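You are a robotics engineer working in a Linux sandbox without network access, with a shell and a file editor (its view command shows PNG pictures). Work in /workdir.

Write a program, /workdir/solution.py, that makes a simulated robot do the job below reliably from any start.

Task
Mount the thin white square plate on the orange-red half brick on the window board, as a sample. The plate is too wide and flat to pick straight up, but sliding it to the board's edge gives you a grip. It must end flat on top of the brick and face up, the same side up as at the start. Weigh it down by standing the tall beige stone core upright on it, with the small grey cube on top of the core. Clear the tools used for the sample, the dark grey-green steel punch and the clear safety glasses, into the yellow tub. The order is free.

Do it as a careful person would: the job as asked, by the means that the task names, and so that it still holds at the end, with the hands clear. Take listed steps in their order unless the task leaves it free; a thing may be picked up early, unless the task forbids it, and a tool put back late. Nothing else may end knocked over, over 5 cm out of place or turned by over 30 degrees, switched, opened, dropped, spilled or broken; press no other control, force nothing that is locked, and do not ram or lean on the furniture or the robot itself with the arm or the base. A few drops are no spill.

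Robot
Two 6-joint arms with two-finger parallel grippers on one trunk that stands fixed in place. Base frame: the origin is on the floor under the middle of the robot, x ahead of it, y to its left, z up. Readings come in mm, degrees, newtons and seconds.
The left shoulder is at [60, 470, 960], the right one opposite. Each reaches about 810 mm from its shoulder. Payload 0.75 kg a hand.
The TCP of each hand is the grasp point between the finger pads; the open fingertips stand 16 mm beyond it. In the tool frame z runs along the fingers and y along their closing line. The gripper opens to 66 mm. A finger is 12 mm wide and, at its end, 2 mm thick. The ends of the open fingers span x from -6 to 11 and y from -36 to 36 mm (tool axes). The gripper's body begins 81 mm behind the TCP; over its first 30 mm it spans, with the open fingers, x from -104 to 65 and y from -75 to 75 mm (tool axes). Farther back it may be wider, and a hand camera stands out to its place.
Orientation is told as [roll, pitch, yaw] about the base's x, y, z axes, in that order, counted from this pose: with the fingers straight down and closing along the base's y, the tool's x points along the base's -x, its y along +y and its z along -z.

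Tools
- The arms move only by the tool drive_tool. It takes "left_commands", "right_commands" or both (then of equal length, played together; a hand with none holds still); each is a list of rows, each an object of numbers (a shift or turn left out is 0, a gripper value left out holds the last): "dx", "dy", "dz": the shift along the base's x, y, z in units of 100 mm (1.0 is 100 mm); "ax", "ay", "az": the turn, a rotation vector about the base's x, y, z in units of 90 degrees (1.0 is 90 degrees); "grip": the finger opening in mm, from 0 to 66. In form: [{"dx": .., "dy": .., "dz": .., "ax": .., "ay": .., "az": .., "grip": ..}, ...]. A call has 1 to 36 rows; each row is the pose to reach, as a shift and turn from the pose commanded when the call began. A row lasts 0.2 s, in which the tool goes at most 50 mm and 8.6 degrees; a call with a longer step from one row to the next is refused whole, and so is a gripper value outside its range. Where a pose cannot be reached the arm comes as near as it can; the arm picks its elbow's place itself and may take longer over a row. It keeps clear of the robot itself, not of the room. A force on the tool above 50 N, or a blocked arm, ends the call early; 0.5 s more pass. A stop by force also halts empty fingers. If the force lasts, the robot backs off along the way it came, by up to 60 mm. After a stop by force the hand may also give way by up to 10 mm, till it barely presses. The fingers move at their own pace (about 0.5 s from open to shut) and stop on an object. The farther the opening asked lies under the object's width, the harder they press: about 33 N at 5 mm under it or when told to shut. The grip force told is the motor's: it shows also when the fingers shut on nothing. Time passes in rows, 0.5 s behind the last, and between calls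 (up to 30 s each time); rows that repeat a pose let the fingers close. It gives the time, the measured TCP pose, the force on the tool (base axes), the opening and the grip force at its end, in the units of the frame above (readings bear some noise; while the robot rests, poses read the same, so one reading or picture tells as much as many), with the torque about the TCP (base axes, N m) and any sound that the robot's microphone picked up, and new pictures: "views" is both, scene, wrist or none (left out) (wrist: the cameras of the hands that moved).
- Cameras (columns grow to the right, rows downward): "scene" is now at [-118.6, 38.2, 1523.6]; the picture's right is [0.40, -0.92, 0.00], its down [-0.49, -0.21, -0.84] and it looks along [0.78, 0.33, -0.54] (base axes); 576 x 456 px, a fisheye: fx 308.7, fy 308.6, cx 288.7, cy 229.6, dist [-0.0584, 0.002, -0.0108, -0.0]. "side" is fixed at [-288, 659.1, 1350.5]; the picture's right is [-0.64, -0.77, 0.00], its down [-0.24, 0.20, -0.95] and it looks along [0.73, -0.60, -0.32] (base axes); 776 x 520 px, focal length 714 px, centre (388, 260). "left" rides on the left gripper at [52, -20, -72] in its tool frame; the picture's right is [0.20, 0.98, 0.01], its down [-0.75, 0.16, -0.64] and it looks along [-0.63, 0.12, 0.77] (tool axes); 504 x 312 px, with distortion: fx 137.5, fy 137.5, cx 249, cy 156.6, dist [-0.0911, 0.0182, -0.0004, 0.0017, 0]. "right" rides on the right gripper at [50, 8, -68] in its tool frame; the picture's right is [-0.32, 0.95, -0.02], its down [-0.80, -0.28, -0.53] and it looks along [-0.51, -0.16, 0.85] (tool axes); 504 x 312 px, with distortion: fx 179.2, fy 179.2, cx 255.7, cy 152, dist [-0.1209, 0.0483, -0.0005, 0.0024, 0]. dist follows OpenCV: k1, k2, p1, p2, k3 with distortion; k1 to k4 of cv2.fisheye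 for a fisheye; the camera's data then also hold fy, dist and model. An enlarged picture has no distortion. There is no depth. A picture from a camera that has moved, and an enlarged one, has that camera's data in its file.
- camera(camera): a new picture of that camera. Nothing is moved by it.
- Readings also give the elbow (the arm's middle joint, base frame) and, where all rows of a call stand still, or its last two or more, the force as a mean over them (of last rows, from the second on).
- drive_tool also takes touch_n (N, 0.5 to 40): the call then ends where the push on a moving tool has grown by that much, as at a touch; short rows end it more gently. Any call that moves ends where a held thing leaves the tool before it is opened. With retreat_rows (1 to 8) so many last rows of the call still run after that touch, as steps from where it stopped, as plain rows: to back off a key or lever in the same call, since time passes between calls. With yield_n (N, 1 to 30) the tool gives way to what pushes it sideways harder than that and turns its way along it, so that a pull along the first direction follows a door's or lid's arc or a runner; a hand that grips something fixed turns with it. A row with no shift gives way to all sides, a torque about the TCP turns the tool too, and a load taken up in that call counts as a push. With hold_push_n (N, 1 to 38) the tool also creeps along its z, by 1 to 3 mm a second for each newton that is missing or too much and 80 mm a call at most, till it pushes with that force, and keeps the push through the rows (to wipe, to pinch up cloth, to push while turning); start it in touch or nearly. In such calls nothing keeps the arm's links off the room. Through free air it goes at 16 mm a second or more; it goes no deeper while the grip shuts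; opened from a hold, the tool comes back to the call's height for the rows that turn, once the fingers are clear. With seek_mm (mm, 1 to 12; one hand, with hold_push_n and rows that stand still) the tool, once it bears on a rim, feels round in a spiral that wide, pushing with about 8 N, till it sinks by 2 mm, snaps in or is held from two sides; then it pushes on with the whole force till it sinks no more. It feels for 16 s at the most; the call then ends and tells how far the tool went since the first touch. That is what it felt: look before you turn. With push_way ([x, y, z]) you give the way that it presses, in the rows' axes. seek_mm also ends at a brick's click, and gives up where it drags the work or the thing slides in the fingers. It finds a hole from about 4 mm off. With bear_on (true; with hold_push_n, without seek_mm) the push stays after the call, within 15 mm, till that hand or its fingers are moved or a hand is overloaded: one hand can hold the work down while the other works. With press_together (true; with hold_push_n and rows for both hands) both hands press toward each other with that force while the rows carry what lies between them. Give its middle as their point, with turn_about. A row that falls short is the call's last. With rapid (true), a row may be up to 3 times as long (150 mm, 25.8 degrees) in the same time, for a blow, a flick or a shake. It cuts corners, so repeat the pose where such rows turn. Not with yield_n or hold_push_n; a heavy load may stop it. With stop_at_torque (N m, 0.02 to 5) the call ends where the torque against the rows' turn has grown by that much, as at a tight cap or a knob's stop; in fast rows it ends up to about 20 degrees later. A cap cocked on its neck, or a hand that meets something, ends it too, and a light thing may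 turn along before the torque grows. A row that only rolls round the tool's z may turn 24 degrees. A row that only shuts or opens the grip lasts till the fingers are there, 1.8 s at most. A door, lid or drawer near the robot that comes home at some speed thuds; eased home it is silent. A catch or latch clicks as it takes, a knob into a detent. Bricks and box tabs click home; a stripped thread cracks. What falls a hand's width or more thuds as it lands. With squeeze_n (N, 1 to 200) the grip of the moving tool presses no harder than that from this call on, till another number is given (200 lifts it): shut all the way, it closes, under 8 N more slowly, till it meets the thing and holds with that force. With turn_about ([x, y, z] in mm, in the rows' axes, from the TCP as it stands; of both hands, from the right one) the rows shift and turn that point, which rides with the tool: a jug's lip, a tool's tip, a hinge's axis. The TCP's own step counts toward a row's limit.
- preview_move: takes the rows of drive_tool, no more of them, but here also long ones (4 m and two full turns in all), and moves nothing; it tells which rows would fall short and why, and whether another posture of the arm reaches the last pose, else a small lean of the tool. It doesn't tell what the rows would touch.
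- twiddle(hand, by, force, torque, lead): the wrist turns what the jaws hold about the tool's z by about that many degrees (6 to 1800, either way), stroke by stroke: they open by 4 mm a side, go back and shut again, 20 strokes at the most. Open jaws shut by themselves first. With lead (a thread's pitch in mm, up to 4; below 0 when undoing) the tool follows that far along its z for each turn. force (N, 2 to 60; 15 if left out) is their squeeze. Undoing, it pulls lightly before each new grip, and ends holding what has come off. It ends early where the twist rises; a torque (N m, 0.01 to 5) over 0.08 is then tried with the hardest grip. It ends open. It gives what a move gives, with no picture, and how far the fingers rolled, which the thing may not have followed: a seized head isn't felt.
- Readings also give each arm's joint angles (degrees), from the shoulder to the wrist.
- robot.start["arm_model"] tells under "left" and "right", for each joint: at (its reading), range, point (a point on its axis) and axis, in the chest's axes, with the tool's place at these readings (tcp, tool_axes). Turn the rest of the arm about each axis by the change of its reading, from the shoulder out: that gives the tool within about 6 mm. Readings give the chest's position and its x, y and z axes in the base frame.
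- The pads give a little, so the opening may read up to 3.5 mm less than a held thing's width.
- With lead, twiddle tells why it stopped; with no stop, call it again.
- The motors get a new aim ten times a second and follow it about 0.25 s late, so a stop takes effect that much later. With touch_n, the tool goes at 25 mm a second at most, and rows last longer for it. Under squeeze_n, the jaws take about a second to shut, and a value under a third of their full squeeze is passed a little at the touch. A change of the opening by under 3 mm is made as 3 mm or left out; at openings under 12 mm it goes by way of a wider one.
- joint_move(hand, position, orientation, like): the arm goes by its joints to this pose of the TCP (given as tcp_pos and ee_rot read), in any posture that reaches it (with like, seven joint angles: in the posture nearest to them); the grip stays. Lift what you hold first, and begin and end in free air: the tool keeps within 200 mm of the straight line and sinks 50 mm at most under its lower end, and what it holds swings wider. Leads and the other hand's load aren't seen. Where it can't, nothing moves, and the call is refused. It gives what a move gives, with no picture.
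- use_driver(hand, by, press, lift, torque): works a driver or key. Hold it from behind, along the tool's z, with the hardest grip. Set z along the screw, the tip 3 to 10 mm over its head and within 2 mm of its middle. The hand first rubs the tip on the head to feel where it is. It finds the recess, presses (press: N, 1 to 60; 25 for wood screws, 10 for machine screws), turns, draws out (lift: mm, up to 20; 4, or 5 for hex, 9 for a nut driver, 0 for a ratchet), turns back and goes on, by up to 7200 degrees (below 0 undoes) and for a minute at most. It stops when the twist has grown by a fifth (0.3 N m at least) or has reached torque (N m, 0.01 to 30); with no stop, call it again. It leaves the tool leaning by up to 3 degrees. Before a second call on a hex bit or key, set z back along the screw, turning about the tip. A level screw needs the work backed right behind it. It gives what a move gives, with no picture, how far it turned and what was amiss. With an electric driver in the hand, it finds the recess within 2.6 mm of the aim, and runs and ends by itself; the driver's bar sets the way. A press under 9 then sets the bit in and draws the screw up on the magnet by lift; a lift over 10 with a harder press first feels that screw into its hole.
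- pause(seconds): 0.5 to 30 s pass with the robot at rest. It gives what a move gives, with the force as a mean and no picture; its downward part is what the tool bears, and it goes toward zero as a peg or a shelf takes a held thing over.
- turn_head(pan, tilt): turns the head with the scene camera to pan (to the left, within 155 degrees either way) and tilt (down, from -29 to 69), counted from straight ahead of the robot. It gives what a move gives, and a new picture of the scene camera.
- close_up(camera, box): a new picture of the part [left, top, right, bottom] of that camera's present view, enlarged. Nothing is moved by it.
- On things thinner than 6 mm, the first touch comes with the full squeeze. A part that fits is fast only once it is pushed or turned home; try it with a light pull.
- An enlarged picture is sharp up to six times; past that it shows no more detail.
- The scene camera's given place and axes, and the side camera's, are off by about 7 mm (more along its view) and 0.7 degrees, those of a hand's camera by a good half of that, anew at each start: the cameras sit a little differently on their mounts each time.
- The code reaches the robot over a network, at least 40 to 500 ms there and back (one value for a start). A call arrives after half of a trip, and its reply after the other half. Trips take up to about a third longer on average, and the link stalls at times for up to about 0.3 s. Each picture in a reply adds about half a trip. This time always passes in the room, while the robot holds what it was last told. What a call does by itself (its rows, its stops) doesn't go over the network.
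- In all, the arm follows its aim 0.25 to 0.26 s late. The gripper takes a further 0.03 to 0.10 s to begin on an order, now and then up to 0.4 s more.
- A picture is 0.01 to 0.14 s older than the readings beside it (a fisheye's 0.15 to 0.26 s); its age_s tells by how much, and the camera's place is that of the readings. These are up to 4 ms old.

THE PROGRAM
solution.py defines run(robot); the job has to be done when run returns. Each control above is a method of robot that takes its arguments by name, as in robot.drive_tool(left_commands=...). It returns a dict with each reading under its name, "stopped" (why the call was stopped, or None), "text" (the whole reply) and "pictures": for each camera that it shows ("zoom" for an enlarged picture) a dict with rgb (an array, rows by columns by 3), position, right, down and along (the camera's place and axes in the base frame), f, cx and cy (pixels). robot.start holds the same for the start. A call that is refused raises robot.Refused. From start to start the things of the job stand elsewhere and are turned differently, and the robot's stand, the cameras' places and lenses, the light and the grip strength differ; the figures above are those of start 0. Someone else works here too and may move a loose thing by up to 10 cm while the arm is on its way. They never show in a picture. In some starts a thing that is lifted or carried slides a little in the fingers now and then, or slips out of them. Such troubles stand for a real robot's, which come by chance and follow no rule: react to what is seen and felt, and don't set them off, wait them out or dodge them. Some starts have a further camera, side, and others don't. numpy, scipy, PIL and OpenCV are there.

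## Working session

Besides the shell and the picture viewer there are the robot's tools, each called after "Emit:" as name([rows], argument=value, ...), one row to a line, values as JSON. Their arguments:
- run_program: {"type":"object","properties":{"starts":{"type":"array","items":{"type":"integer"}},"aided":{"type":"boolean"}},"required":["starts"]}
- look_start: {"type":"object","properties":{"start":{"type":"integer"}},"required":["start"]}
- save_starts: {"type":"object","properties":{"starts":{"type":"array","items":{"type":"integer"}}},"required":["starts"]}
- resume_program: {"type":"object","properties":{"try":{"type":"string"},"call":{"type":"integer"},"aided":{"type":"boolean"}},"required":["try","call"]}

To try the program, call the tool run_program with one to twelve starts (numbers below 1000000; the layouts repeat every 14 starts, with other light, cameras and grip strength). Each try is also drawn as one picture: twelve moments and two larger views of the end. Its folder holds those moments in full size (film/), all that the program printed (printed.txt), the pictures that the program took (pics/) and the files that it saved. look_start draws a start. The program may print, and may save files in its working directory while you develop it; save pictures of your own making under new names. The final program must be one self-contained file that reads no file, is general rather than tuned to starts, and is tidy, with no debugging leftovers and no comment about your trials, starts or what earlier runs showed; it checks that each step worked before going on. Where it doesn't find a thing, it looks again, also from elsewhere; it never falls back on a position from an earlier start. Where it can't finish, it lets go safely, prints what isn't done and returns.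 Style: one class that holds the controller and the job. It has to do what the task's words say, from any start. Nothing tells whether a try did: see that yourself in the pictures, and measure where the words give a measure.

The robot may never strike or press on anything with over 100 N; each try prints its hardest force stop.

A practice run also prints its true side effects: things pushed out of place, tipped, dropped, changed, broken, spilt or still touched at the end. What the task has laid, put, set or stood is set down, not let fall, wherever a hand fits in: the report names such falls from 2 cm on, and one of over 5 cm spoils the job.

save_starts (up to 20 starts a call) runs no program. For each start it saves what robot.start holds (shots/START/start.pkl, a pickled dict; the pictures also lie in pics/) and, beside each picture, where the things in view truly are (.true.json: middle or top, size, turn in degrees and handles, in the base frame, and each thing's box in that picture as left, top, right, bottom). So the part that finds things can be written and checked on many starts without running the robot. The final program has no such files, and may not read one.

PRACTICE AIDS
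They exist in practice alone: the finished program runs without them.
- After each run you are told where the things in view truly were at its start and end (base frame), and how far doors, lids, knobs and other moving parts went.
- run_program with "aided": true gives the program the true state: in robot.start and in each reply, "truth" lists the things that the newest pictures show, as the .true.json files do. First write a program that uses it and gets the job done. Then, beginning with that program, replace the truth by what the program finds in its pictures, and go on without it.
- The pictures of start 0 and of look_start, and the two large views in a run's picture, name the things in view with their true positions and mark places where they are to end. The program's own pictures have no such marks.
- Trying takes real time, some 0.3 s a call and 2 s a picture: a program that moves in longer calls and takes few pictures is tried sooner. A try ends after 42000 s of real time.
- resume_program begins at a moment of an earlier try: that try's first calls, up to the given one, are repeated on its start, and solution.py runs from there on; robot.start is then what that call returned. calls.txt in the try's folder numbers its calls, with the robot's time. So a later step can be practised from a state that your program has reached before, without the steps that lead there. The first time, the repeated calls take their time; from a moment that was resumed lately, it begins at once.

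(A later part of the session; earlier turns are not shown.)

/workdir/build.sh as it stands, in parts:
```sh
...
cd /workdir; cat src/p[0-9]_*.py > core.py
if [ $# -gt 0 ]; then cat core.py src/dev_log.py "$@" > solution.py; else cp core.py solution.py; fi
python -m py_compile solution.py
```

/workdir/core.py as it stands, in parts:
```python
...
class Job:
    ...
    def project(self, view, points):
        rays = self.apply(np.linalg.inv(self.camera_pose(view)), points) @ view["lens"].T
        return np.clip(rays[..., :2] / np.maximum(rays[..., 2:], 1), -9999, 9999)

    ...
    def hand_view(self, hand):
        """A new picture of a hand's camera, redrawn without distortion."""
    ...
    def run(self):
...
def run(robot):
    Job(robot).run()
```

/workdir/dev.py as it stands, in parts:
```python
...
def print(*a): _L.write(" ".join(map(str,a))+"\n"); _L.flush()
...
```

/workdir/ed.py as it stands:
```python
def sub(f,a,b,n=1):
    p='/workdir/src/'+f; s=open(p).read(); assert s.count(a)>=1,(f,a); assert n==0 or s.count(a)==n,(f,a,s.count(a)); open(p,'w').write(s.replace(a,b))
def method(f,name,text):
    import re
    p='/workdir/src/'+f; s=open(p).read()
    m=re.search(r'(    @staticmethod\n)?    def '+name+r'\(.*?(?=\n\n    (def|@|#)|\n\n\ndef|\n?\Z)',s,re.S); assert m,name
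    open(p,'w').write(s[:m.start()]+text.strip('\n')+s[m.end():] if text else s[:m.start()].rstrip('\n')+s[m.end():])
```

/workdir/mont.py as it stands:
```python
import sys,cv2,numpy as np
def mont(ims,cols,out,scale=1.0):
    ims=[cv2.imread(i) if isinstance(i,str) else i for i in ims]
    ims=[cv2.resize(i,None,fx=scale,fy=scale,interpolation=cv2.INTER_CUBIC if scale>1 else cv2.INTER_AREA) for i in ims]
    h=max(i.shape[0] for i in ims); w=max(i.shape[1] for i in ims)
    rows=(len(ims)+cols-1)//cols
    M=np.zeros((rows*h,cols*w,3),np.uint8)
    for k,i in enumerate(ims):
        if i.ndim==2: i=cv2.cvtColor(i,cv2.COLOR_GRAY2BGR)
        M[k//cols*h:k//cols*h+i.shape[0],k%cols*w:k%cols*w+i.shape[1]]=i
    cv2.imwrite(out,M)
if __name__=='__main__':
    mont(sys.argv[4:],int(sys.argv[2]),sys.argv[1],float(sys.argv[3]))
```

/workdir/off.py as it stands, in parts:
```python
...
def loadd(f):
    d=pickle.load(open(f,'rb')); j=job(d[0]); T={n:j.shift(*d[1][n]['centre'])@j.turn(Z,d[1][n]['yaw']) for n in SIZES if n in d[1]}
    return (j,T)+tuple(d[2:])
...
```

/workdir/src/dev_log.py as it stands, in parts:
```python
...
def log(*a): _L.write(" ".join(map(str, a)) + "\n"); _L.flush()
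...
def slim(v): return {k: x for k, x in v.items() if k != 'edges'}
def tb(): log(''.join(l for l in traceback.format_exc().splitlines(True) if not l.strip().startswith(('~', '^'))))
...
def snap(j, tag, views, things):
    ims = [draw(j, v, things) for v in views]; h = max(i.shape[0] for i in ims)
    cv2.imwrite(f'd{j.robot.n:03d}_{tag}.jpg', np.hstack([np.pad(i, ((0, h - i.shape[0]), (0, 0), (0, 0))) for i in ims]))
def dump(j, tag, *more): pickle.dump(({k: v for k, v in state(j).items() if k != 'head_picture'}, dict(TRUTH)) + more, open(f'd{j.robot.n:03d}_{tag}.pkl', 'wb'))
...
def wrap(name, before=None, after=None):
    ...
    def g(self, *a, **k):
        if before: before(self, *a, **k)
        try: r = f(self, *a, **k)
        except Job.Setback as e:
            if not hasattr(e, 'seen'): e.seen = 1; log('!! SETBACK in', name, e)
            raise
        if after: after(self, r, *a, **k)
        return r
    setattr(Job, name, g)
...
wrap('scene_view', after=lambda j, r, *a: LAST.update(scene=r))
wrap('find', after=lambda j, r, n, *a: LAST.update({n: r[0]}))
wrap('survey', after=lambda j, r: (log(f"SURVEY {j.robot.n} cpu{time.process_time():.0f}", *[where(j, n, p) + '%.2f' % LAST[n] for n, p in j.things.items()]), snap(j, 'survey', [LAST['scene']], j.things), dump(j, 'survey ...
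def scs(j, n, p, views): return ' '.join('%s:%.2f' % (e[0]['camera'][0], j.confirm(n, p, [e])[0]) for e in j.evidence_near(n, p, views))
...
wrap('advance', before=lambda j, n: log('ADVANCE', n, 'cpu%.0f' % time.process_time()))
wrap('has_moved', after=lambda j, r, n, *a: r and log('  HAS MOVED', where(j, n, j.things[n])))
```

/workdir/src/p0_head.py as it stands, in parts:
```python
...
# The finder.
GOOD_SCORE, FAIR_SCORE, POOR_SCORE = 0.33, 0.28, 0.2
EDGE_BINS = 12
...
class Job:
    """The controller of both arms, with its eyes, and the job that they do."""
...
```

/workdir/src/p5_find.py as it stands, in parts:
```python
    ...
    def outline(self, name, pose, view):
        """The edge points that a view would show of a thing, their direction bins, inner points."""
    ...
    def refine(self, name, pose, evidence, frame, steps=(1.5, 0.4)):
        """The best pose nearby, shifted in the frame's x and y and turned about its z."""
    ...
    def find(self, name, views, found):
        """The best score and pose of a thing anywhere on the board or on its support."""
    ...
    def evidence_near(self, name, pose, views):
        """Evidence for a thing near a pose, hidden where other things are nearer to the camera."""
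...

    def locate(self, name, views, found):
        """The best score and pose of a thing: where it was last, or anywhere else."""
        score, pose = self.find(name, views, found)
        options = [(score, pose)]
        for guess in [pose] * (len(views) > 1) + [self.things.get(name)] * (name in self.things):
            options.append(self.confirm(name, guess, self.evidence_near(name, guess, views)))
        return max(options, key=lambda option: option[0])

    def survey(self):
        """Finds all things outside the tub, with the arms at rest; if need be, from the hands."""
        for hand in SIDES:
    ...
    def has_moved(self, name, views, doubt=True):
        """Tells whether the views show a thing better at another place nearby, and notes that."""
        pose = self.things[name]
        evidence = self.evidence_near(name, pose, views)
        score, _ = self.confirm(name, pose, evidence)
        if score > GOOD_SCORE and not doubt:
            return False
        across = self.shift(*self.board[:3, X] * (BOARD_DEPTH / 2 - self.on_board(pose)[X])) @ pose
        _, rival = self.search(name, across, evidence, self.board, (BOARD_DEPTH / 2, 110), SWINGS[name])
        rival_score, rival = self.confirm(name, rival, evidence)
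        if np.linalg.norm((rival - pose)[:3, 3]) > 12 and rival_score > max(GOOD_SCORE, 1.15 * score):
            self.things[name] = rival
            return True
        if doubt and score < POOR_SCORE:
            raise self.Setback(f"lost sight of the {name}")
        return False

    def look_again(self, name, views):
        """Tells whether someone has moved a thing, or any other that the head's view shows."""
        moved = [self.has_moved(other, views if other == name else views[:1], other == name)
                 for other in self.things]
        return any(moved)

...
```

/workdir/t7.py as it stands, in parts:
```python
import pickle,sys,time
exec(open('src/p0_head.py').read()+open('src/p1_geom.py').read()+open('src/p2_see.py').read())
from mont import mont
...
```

```bash
cd /workdir && python - <<'E'
s=open('src/dev_log.py').read()
s=s.replace("        if before: before(self, *a, **k)\n","        try: before and before(self, *a)\n        except Exception: tb()\n")
s=s.replace("        if after: after(self, r, *a, **k)\n","        try: after and after(self, r, *a)\n        except Exception: tb()\n")
open('src/dev_log.py','w').write(s)
E
cat > lg.sh <<'E'
#!/bin/sh
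# lg.sh run [start pattern]
sed -n "/${2:-^CAL}/,\$p" /workdir/runs/$1*/log.txt | grep -v '^   [0-9]* t' | grep -v 'fingers [1-9]' | cut -c1-${3:-250}
E
chmod +x lg.sh; ./lg.sh 018_start20; ./lg.sh 018_start18 | head -12
```

```text
CAL 54 [ 282.9 -302.   864.5] ['left', 'right'] {'left': array([-0. , -0. ,  0. ,  1.3, -1.3, -0.1]), 'right': array([-0.7, -0. , -0.1,  1.2,  0.1,  4.2])}
SURVEY 57 cpu52 tub[177 689  65]e[ 3 -3  0]0.70 bri[ 86 214  31]e[ 1 -1  0]0.59 pla[110 344   4]e[ 0 -2 -1]0.72 cor[215 258  72]e[ 0 -3 -1]0.54 pun[130 512  10]e[ 2 -2  0]0.45 gla[ 44 501  19]e[ 2 -2 -1]0.64 cub[225 410  20]e[ 1 -2  0]0.41
ADVANCE punch cpu52
PICK punch left b97 l30
 look pun[130 512  10]e[ 2 -2  0] s:0.45 l:0.31
  HAS MOVED cub[244 502  20]e[13 90  0]
    -> pun[130 512  10]e[ 2 -2  0]
!! SETBACK in pick something has been moved
SURVEY 68 cpu71 tub[177 689  65]e[ 3 -3  0]0.70 bri[ 85 214  31]e[ 1 -1  0]0.59 pla[110 344   4]e[ 0 -2 -1]0.71 cor[215 258  72]e[ 0 -3 -1]0.54 pun[130 513  10]e[ 2 -2  0]0.45 gla[ 44 502  19]e[ 1 -1 -1]0.64 cub[225 410  20]e[ 1 -2  0]0.42
ADVANCE punch cpu72
PICK punch left b97 l30
 look pun[130 513  10]e[ 2 -2  0] s:0.45 l:0.32
  HAS MOVED cub[243 502  20]e[13 91  0]
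    -> pun[130 513  10]e[ 2 -2  0]
!! SETBACK in pick something has been moved
SURVEY 79 cpu91 tub[177 689  65]e[ 3 -3  0]0.70 bri[ 85 214  31]e[ 1 -1  0]0.59 pla[110 344   4]e[ 0 -2 -1]0.71 cor[215 258  72]e[ 0 -3 -1]0.54 pun[130 512  10]e[ 2 -2  0]0.45 gla[ 44 501  19]e[ 2 -2 -1]0.64 cub[224 410  20]e[ 1 -2  0]0.41
ADVANCE glasses cpu91
PICK glasses left b93 l30
 look gla[ 44 501  19]e[ 2 -2 -1] s:0.66 l:0.45
    -> gla[ 44 501  19]e[ 2 -2 -1]
Traceback (most recent call last):
  File "solution.py", line 1606, in run
    JOB[0] = j = Job(Spy(robot)); j.run()
  File "solution.py", line 1505, in run
    self.work()
  File "solution.py", line 1499, in work
    failed = [] if self.attempt(self.advance, name) else failed + [name]
  File "solution.py", line 1481, in attempt
    action(*arguments)
  File "solution.py", line 1566, in g
  File "solution.py", line 1450, in advance
    self.pick(name, hand, grip)
  File "solution.py", line 1566, in g
  File "solution.py", line 1331, in pick
    self.check_still_there(hand, name)
  File "solution.py", line 1370, in check_still_there
    if self.has_moved(name, [self.scene_view(space), self.hand_view(hand)], doubt=False):
  File "solution.py", line 1570, in g
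    if after: after(self, r, *a, **k)
TypeError: <lambda>() got an unexpected keyword argument 'doubt'

CAL 51 [ 331.1 -312.   874.4] ['left', 'right'] {'left': array([-0.3,  0.1,  0.1,  0.8,  0.1, -0.1]), 'right': array([ 0.4,  0.1,  0.2, -1.7,  0.3,  1.3])}
SURVEY 54 cpu46 tub[166 660  65]e[ 0 -1  1]0.65 bri[ 46 211  31]e[-3  0  1]0.68 pla[114 337   4]e[-2 -1  2]0.72 cor[162 241  72]e[-4  0  2]0.56 pun[117 497  10]e[-2  0  2]0.44 gla[ 42 547  19]e[-2 -2  1]0.57 cub[209 522  20]e[-5 -2  1]0.42
ADVANCE punch cpu46
PICK punch left b109 l15
  ~ truth 56 tub moved [-41. -13.   0.] tilt 0
 look pun[117 497  10]e[-2  0  2] s:0.48 l:0.50
  HAS MOVED tub[125 645  65]e[ 0 -2  1]
    -> pun[117 497  10]e[-2  0  2]
!! SETBACK in pick something has been moved
SURVEY 66 cpu64 tub[123 644  65]e[-2 -3  1]0.62 bri[ 46 211  31]e[-3  0  1]0.68 pla[114 337   4]e[-2 -1  2]0.72 cor[162 241  72]e[-4  0  2]0.56 pun[116 497  10]e[-3  0  2]0.43 gla[ 42 548  19]e[-2 -2  1]0.51 cub[208 522  20]e[-5 -2  1]0.43
ADVANCE punch cpu64
PICK punch left b110 l15
```

```bash
cd /workdir && ls runs/018_start20/*.jpg && python - <<'E'
import cv2,glob
im=cv2.imread(sorted(glob.glob('/workdir/runs/018_start20/*re_punch.jpg'))[0]); print(im.shape); cv2.imwrite('/workdir/v/m.png',cv2.resize(im,None,fx=.7,fy=.7,interpolation=cv2.INTER_AREA))
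E
```

```text
runs/018_start20/d057_survey.jpg
runs/018_start20/d063_re_punch.jpg
runs/018_start20/d068_survey.jpg
runs/018_start20/d074_re_punch.jpg
runs/018_start20/d079_survey.jpg
runs/018_start20/d085_re_glasses.jpg
(740, 2329, 3)
```

View /workdir/v/m.png

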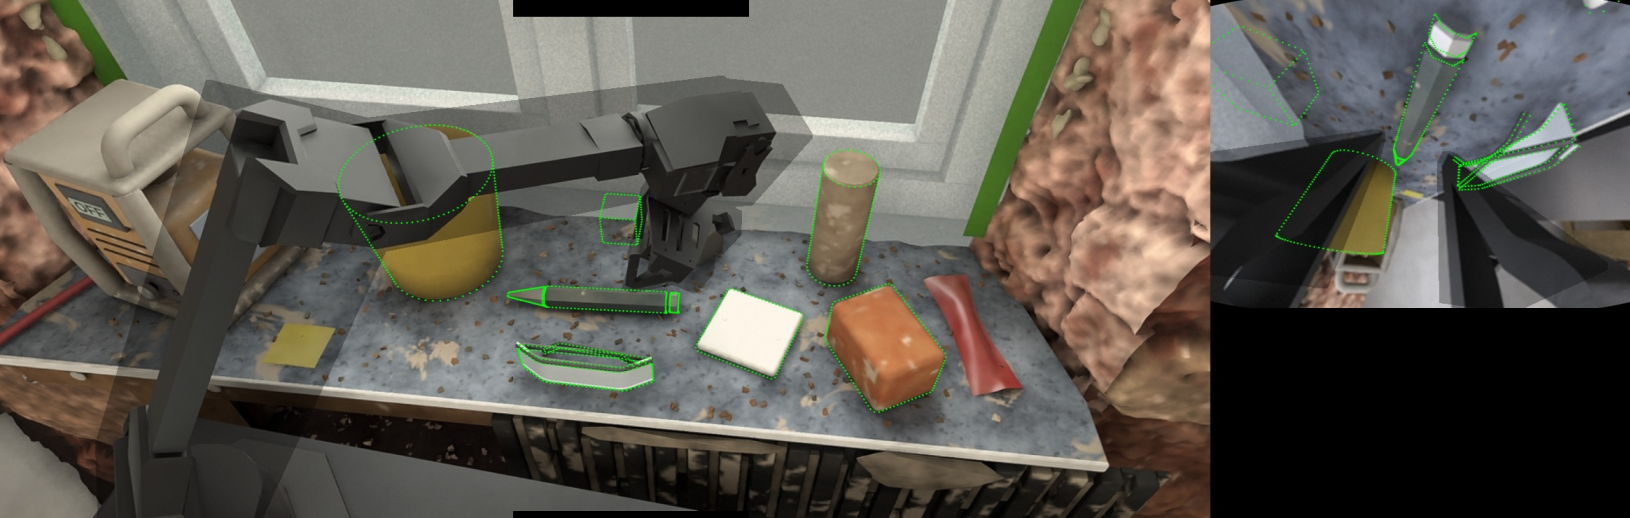

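```bash
cd /workdir && python - <<'E'
from ed import *
method('p5_find.py','confirm','''
    def confirm(self, name, pose, evidence, hidden_score=1.05 * GOOD_SCORE):
        """The score and best fit of a thing near a pose. What no view shows gets the hidden score."""
        score, pose = self.refine(name, pose, evidence, self.board)
        shown = 0
        for view, _, seen in evidence:
            pixels = self.project(view, self.outline(name, pose, view)[0])
            columns, rows = np.clip(pixels, 0, np.array(seen.shape[::-1]) - 1).astype(int).T
            shown += seen[rows, columns].mean()
        total = score * len(evidence) - NEUTRAL_SCORE * (len(evidence) - shown)
        return (total + hidden_score * max(1 - shown, 0)) / max(shown, 1), pose
''')
method('p5_find.py','locate','''
    def locate(self, name, views, found):
        """The best score and pose of a thing: where it was last, or anywhere else."""
        guesses = [(self.find(name, views, found)[1], POOR_SCORE)]
        if name in self.things:
            guesses.append((self.things[name], GOOD_SCORE))
        options = [self.confirm(name, guess, self.evidence_near(name, guess, views), hidden_score)
                   for guess, hidden_score in guesses]
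        return max(options, key=lambda option: option[0])
''')
sub('p5_find.py','rival_score, rival = self.confirm(name, rival, evidence)','rival_score, rival = self.confirm(name, rival, evidence, NEUTRAL_SCORE)')
sub('p0_head.py','GOOD_SCORE, FAIR_SCORE, POOR_SCORE = 0.33, 0.28, 0.2','GOOD_SCORE, FAIR_SCORE, POOR_SCORE, NEUTRAL_SCORE = 0.33, 0.28, 0.2, 0.13')
sub('p7_job.py',', self.hand_view(hand)], doubt=False):',', self.hand_view(hand)]):')
s=open('src/dev_log.py').read()
s=s.replace("wrap('find', after","wrap('locate', after")
s=s.replace("wrap('has_moved', after=","""def _hb(j, n, views, *a):
    if not a: dump(j, 'last_' + n, [slim(v) for v in views]); snap(j, 'last_' + n, views, {n: j.things[n]}); log(' last', n, scs(j, n, j.things[n], views))
wrap('has_moved', _hb, after=""")
open('src/dev_log.py','w').write(s)
E
./build.sh full.py; cat > t23.py <<'E'
from off import *
for f in sorted(glob.glob(sys.argv[1]+'/d*_re_*.pkl')):
    j,T,views=loadd(f); n=f.split('_')[-1][:-4]; old=dict(j.things); t0=time.time()
    try: r=j.look_again(n,views)
    except Job.Setback as e: r=e
    tr=[k for k in old if np.linalg.norm((old[k]-T[k])[:3,3])>15]
    if r or tr: print(f,r,tr,[(k,(j.things[k]-T[k])[:3,3]) for k in old if j.things[k] is not old[k]],'%.1f'%(time.time()-t0))
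E
python t23.py 'runs/01[278]*'
```

```text
runs/017_start14/d155_re_plate.pkl False ['plate'] [] 4.6
runs/017_start16/d063_re_punch.pkl True ['tub'] [('tub', array([ 6.2, -2.6,  0.7]))] 6.4
runs/018_start18/d060_re_punch.pkl False ['tub'] [] 6.4
```

```bash
cd /workdir && cat > t24.py <<'E'
from off import *
for f in sorted(glob.glob(sys.argv[1]+'/d*_re_*.pkl')):
    j,T,views=loadd(f); o=[]
    for n,p in j.things.items():
        ev=j.evidence_near(n,p,views); o.append('%s %.2f/%.2f'%(n[:3],j.confirm(n,p,ev[:1])[0],j.confirm(n,p,ev)[0]))
    print(f[5:-4],*o)
E
python t24.py 'runs/018*'; python - <<'E'
import sys; sys.path.insert(0,'/workdir')
from off import *
import cProfile,pstats
j,T,views=loadd('runs/018_start18/d060_re_punch.pkl')
cProfile.run("j.look_again('punch',views)",'/tmp/p'); pstats.Stats('/tmp/p').sort_stats('cumtime').print_stats(12)
E
```

```text
018_start14/d063_re_punch tub 0.39/0.45 bri 0.62/0.62 pla 0.61/0.61 cor 0.57/0.57 pun 0.46/0.37 gla 0.55/0.54 cub 0.40/0.34
018_start15/d061_re_punch tub 0.40/0.33 bri 0.53/0.53 pla 0.67/0.65 cor 0.59/0.59 pun 0.41/0.38 gla 0.59/0.48 cub 0.40/0.40
018_start17/d061_re_punch tub 0.44/0.44 bri 0.67/0.61 pla 0.79/0.71 cor 0.61/0.56 pun 0.46/0.41 gla 0.58/0.54 cub 0.63/0.63
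018_start18/d060_re_punch tub 0.32/0.21 bri 0.68/0.68 pla 0.72/0.69 cor 0.58/0.58 pun 0.45/0.45 gla 0.61/0.54 cub 0.40/0.42
018_start18/d073_re_punch tub 0.40/0.36 bri 0.68/0.68 pla 0.72/0.69 cor 0.58/0.58 pun 0.45/0.49 gla 0.60/0.55 cub 0.40/0.43
018_start19/d065_re_punch tub 0.39/0.47 bri 0.62/0.62 pla 0.58/0.58 cor 0.53/0.53 pun 0.49/0.39 gla 0.67/0.58 cub 0.35/0.45
018_start20/d063_re_punch tub 0.40/0.47 bri 0.58/0.58 pla 0.72/0.70 cor 0.55/0.55 pun 0.45/0.37 gla 0.64/0.59 cub 0.35/0.35
018_start20/d074_re_punch tub 0.40/0.46 bri 0.58/0.58 pla 0.72/0.70 cor 0.55/0.55 pun 0.44/0.38 gla 0.64/0.59 cub 0.35/0.35
018_start20/d085_re_glasses tub 0.38/0.39 bri 0.58/0.58 pla 0.45/0.45 cor 0.39/0.39 pun 0.45/0.40 gla 0.65/0.52 cub 0.35/0.35
Mon Jan  4 20:06:03 2027    /tmp/p

         599777 function calls in 7.020 seconds

   Ordered by: cumulative time
   List reduced from 174 to 12 due to restriction <12>

   ncalls  tottime  percall  cumtime  percall filename:lineno(function)
        1    0.000    0.000    7.019    7.019 {built-in method builtins.exec}
        1    0.000    0.000    7.019    7.019 <string>:1(<module>)
        1    0.003    0.003    7.019    7.019 /workdir/core.py:1013(look_again)
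        7    0.001    0.000    7.016    1.002 /workdir/core.py:996(has_moved)
        7    0.003    0.000    5.345    0.764 /workdir/core.py:945(evidence_near)
        8    0.384    0.048    5.311    0.664 /workdir/core.py:832(evidence)
        8    0.145    0.018    4.559    0.570 /workdir/core.py:812(edge_maps)
       48    4.088    0.085    4.088    0.085 {filter2D}
      396    0.322    0.001    1.585    0.004 /workdir/core.py:847(rate)
        2    0.006    0.003    1.548    0.774 /workdir/core.py:887(search)
      729    0.109    0.000    0.605    0.001 /workdir/core.py:789(outline)
      718    0.347    0.000    0.347    0.000 {method 'take' of 'numpy.ndarray' objects}
```

```bash
cd /workdir && wc -l src/*.py && cat build.sh && cat src/p0_head.py src/p1_geom.py
```

```text
   94 src/dev_log.py
  109 src/p0_head.py
  116 src/p1_geom.py
   92 src/p2_see.py
  296 src/p3_move.py
  137 src/p4_calib.py
  277 src/p5_find.py
  281 src/p6_plan.py
  206 src/p7_job.py
 1608 total
#!/bin/sh
# build.sh           -> final solution.py ; build.sh extra.py... -> dev build
cd /workdir; cat src/p[0-9]_*.py > core.py
if [ $# -gt 0 ]; then cat core.py src/dev_log.py "$@" > solution.py; else cp core.py solution.py; fi
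python -m py_compile solution.py
"""Mounts the plate on the brick, weighs it down with core and cube, and clears the tools away.

Lengths are in mm and angles in degrees. Poses are 4 x 4 matrices in the base frame, or stacks of
them. A thing's frame lies in its middle. The board's frame lies in the right front corner of its
top, with x toward the window and y along the front edge.
"""
import itertools

import cv2
import numpy as np
from scipy.optimize import least_squares
from scipy.sparse.csgraph import dijkstra
from scipy.spatial import ConvexHull
from scipy.spatial.transform import Rotation

X, Y, Z = range(3)

# The arms.
SIDES = {"left": -1, "right": 1}
SHOULDERS = {"left": (60, 470, 960), "right": (60, -470, 960)}
UPPER_ARM, FOREARM, HAND = (59.55, 0, 300), 300, 199.7
JOINT_LIMITS = np.array([[-150, -95, 17, -173, 8, -173], [150, 69, 168, 173, 125, 173]])
JOINT_LEVERS = np.array([9, 9, 7, 3, 3.5, 2])
FOLDED = np.array([0.0, -35, 100, 0, 105, 0])
FULL_OPENING = 66
FINGERTIP = 16
PAD_X = 2.5
REST_X, REST_Z = 160, 1150
OWN_TABLE = (-600, -620, 700), (180, 620, 836)
# First guess of each joint's lag while its angle falls and rises: at no load, and per N m.
LAGS = np.array([[(0.17, 0), (0.4, 0.35), (0.3, 0.2), (0.3, 0.7), (0.4, 1.0), (0.5, 0)],
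                 [(-0.17, 0), (-0.3, 0.08), (-0.2, 0.07), (-0.3, 0.7), (-0.4, 1.0), (-0.5, 0)]])

# The room, as boxes in the board's frame.
USUAL_BOARD_HEIGHT = 865
BOARD_DEPTH, WORK_SPAN = 255, (60, 860)
ROOM = {"board": ((0, -150, -600), (500, 1150, 0)),
        "window": ((254, -150, -50), (600, 1200, 1200)),
        "right wall": ((40, -1200, -600), (600, 40, 1200)),
        "right reveal": ((170, -150, -50), (600, 90, 1200)),
        "left wall": ((40, 1060, -600), (600, 2000, 1200)),
        "laser level": ((20, 840, -50), (300, 1100, 290))}
UNSURVEYED = (-10, 0, 0), (300, 1100, 150)

# The things: size, weight in kg, and colour with its spread. A colour is log(red / green),
# log(blue / green) and log(green), each less the board's.
SIZES = {"tub": (149, 149, 130), "brick": (70, 100, 62), "plate": (86, 86, 9),
         "core": (56, 56, 145), "punch": (182, 24, 21), "glasses": (132, 37, 38),
         "cube": (40, 40, 40)}
WEIGHTS = {"plate": 0.06, "core": 0.5, "punch": 0.35, "glasses": 0.03, "cube": 0.13}
COLOURS = {"tub": ((0.15, -0.66, 0.05), (0.08, 0.25, 0.6)),
           "brick": ((0.35, -0.33, 0.05), (0.1, 0.15, 0.45)),
           "plate": ((-0.03, 0.08, 0.75), (0.08, 0.1, 0.35)),
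           "core": ((0.08, -0.15, 0.15), (0.06, 0.08, 0.45)),
           "punch": ((-0.09, 0.04, -0.2), (0.05, 0.07, 0.35)),
           "glasses": ((-0.06, 0.1, 0.3), (0.05, 0.08, 0.5)),
           "cube": ((-0.03, 0.02, -0.05), (0.05, 0.07, 0.4))}
TUB_FOOT_RADIUS, TUB_WALL = 61, 3
# Half of the least turn that leaves a thing looking the same, and the rolls at which it can rest.
SWINGS = {"tub": 0, "brick": 90, "plate": 45, "core": 90, "punch": 180, "glasses": 180, "cube": 45}
ROLLS = {"core": (0, 90), "glasses": (0, 90, 180, 270)}
TOOLS = "punch", "glasses"
SUPPORTS = {"plate": "brick", "core": "plate", "cube": "core"}
# The opening before a grip, the least width of a good grip, and its force in N.
GRIPS = {"plate": (66, 3, 200), "core": (66, 48, 200), "punch": (40, 15, 200),
         "glasses": (51, 14, 15), "cube": (62, 33, 25)}

ORDER = TOOLS + tuple(SUPPORTS)
DRAG_OPENING, DRAG_FORCE = 28, 9
RELAY_SPOT = 110, 390
MOST_TRIES = 8

# The finder.
GOOD_SCORE, FAIR_SCORE, POOR_SCORE, NEUTRAL_SCORE = 0.33, 0.28, 0.2, 0.13
EDGE_BINS = 12
UNSEEN = 0.2


class Job:
    """The controller of both arms, with its eyes, and the job that they do."""

    class Setback(Exception):
        """A step didn't go as planned."""

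    def __init__(self, robot):
        self.robot = robot
        self.reading = robot.start
        self.head_picture = robot.start["pictures"]["scene"]
        self.mounts = {hand: np.linalg.inv(self.read_pose(hand))
                       @ self.told_pose(robot.start["pictures"][hand]) for hand in SIDES}
        self.mount_errors = {camera: np.eye(4) for camera in ("scene", *SIDES)}
        self.joint_errors = {hand: np.zeros(6) for hand in SIDES}
        self.base_errors = {hand: np.eye(4) for hand in SIDES}
        self.aims = {hand: self.read_pose(hand) for hand in SIDES}
        self.lags = {hand: LAGS.copy() for hand in SIDES}
        self.goals = {hand: self.read_joints(hand) for hand in SIDES}
        self.slack = {hand: np.ones(6) for hand in SIDES}
        self.trim = np.zeros(3)
        self.edge_models = {name: self.edge_model(name) for name in SIZES}
        self.board = self.shift(z=USUAL_BOARD_HEIGHT)
        self.board_colours = {}
        self.things = {}
        self.held = {}
        self.hands = list(SIDES)
        self.cleared = {}
        self.last_grip = None
        self.nudges = 0
        self.tub_places = {}

    # ---------------------------------------------------------------- geometry

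    @staticmethod
    def turn(axis, degrees):
        angle = np.radians(degrees)
        pose = np.tile(np.eye(4), np.shape(angle) + (1, 1))
        i, j = (axis + 1) % 3, (axis + 2) % 3
        pose[..., i, i] = pose[..., j, j] = np.cos(angle)
        pose[..., j, i], pose[..., i, j] = np.sin(angle), -np.sin(angle)
        return pose

    @staticmethod
    def shift(x=0.0, y=0.0, z=0.0):
        offset = np.stack(np.broadcast_arrays(x, y, z), -1)
        pose = np.tile(np.eye(4), offset.shape[:-1] + (1, 1))
        pose[..., :3, 3] = offset
        return pose

    @staticmethod
    def make_pose(position, rotation):
        pose = np.eye(4)
        pose[:3, :3], pose[:3, 3] = rotation.as_matrix(), position
        return pose

    @staticmethod
    def apply(pose, points):
        return np.asarray(points) @ np.swapaxes(pose[..., :3, :3], -1, -2) + pose[..., None, :3, 3]

    @staticmethod
    def combinations(*values):
        return [axis.ravel() for axis in np.meshgrid(*values, indexing="ij")]

    @staticmethod
    def corners(low, high):
        return np.array(list(itertools.product(*zip(low, high))), float)

    @staticmethod
    def rod(start, end, radius, end_radius=None, sides=8):
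        """The corners of a prism or cone between two points."""
        along = np.subtract(end, start) / np.linalg.norm(np.subtract(end, start))
        across = np.cross(along, (0, 0, 1) if abs(along[Z]) < 0.9 else (1, 0, 0))
        across /= np.linalg.norm(across)
        angles = np.arange(sides)[:, None] * 2 * np.pi / sides
        ring = np.cos(angles) * across + np.sin(angles) * np.cross(along, across)
        return np.vstack([start + ring * radius, end + ring * (end_radius or radius)])

    def link_poses(self, hand, joints):
        """The frames of upper arm, forearm, wrist and tool."""
        q, side = np.moveaxis(joints, -1, 0), SIDES[hand]
        base = self.base_errors[hand] @ self.shift(*SHOULDERS[hand])
        upper = base @ self.turn(Z, side * q[0]) @ self.turn(Y, q[1])
        fore = upper @ self.shift(*UPPER_ARM) @ self.turn(Y, q[2] - 90)
        wrist = fore @ self.shift(FOREARM) @ self.turn(X, side * q[3]) @ self.turn(Y, q[4])
        tool = wrist @ self.shift(HAND) @ self.turn(X, side * q[5]) @ self.turn(Y, 90)
        return upper, fore, wrist, tool

    def tool_pose(self, hand, joints):
        return self.link_poses(hand, joints)[-1]

    def joints_for(self, hand, pose):
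        """Inverse kinematics with the elbow up. Out of reach, the elbow comes out straight."""
        pose = np.linalg.inv(self.base_errors[hand]) @ pose
        wrist = pose[..., :3, 3] - HAND * pose[..., :3, Z] - SHOULDERS[hand]
        reach, upper = np.linalg.norm(wrist, axis=-1), np.linalg.norm(UPPER_ARM)

        def corner(near, far):
            cosine = (near ** 2 + reach ** 2 - far ** 2) / (2 * near * reach)
            return np.degrees(np.arccos(np.clip(cosine, -1, 1)))

        waist = np.degrees(np.arctan2(wrist[..., Y], wrist[..., X]))
        rise = np.degrees(np.arcsin(wrist[..., Z] / reach))
        shoulder = np.degrees(np.arctan2(UPPER_ARM[Z], UPPER_ARM[X])) - rise - corner(upper, FOREARM)
        dip = corner(FOREARM, upper) - rise
        rest = self.turn(Y, -dip) @ self.turn(Z, -waist) @ pose @ self.turn(Y, -90)
        roll = np.degrees(np.arctan2(rest[..., 1, 0], -rest[..., 2, 0]))
        pitch = np.degrees(np.arccos(np.clip(rest[..., 0, 0], -1, 1)))
        spin = np.degrees(np.arctan2(rest[..., 0, 1], rest[..., 0, 2]))
        side = SIDES[hand]
        return np.stack([side * waist, shoulder, dip + 90 - shoulder, side * roll, pitch,
                         side * spin], -1)

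    def read_pose(self, hand):
        angles = Rotation.from_euler("xyz", self.reading[f"{hand}_ee_rot"], degrees=True)
        return self.make_pose(self.reading[f"{hand}_tcp_pos"], angles) @ self.turn(Y, 180)

    def read_joints(self, hand):
        return self.joints_for(hand, self.base_errors[hand] @ self.read_pose(hand))

    def joints(self, hand):
        """The true joint angles, as far as they are known."""
        return self.read_joints(hand) + self.joint_errors[hand]

    def tool(self, hand):
        return self.tool_pose(hand, self.joints(hand))

    def opening(self, hand):
        return self.reading[f"{hand}_gripper_width"]

    def arm_parts(self, hand, opening):
        """The arm as blocks of eight corners, each with the number of its link; fingers first."""
        def finger(side, near, far):
            return np.array([(PAD_X + x * width / 2, side * (opening / 2 + y * thickness), z)
                             for x in (-1, 1) for y in (0, 1) for z, width, thickness in (near, far)])

        tip, knuckle, root = (FINGERTIP, 9, 3), (-44, 38, 29), (-70, 40, 29)
        lens = self.mounts[hand][:3, 3]
        blocks = [finger(side, *ends) for ends in ((knuckle, tip), (root, knuckle)) for side in (-1, 1)]
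        blocks += [self.corners((-28, -72, -100), (32, 72, -70)),
                   self.corners((-112, -22, -138), (-30, 22, -97)),
                   self.corners(lens - (14, 13, 24), lens + (17, 13, 8)),
                   self.corners((-28, -25, -140), (28, 25, -100))]
        return [(3, block) for block in blocks] + [
            (2, self.corners((-22, -28, -22), (70, 28, 42))),
            (1, self.corners((-25, -32, -28), (290, 32, 28))),
            (0, self.corners((-25, -45, 0), (70, 45, 325)))]
```

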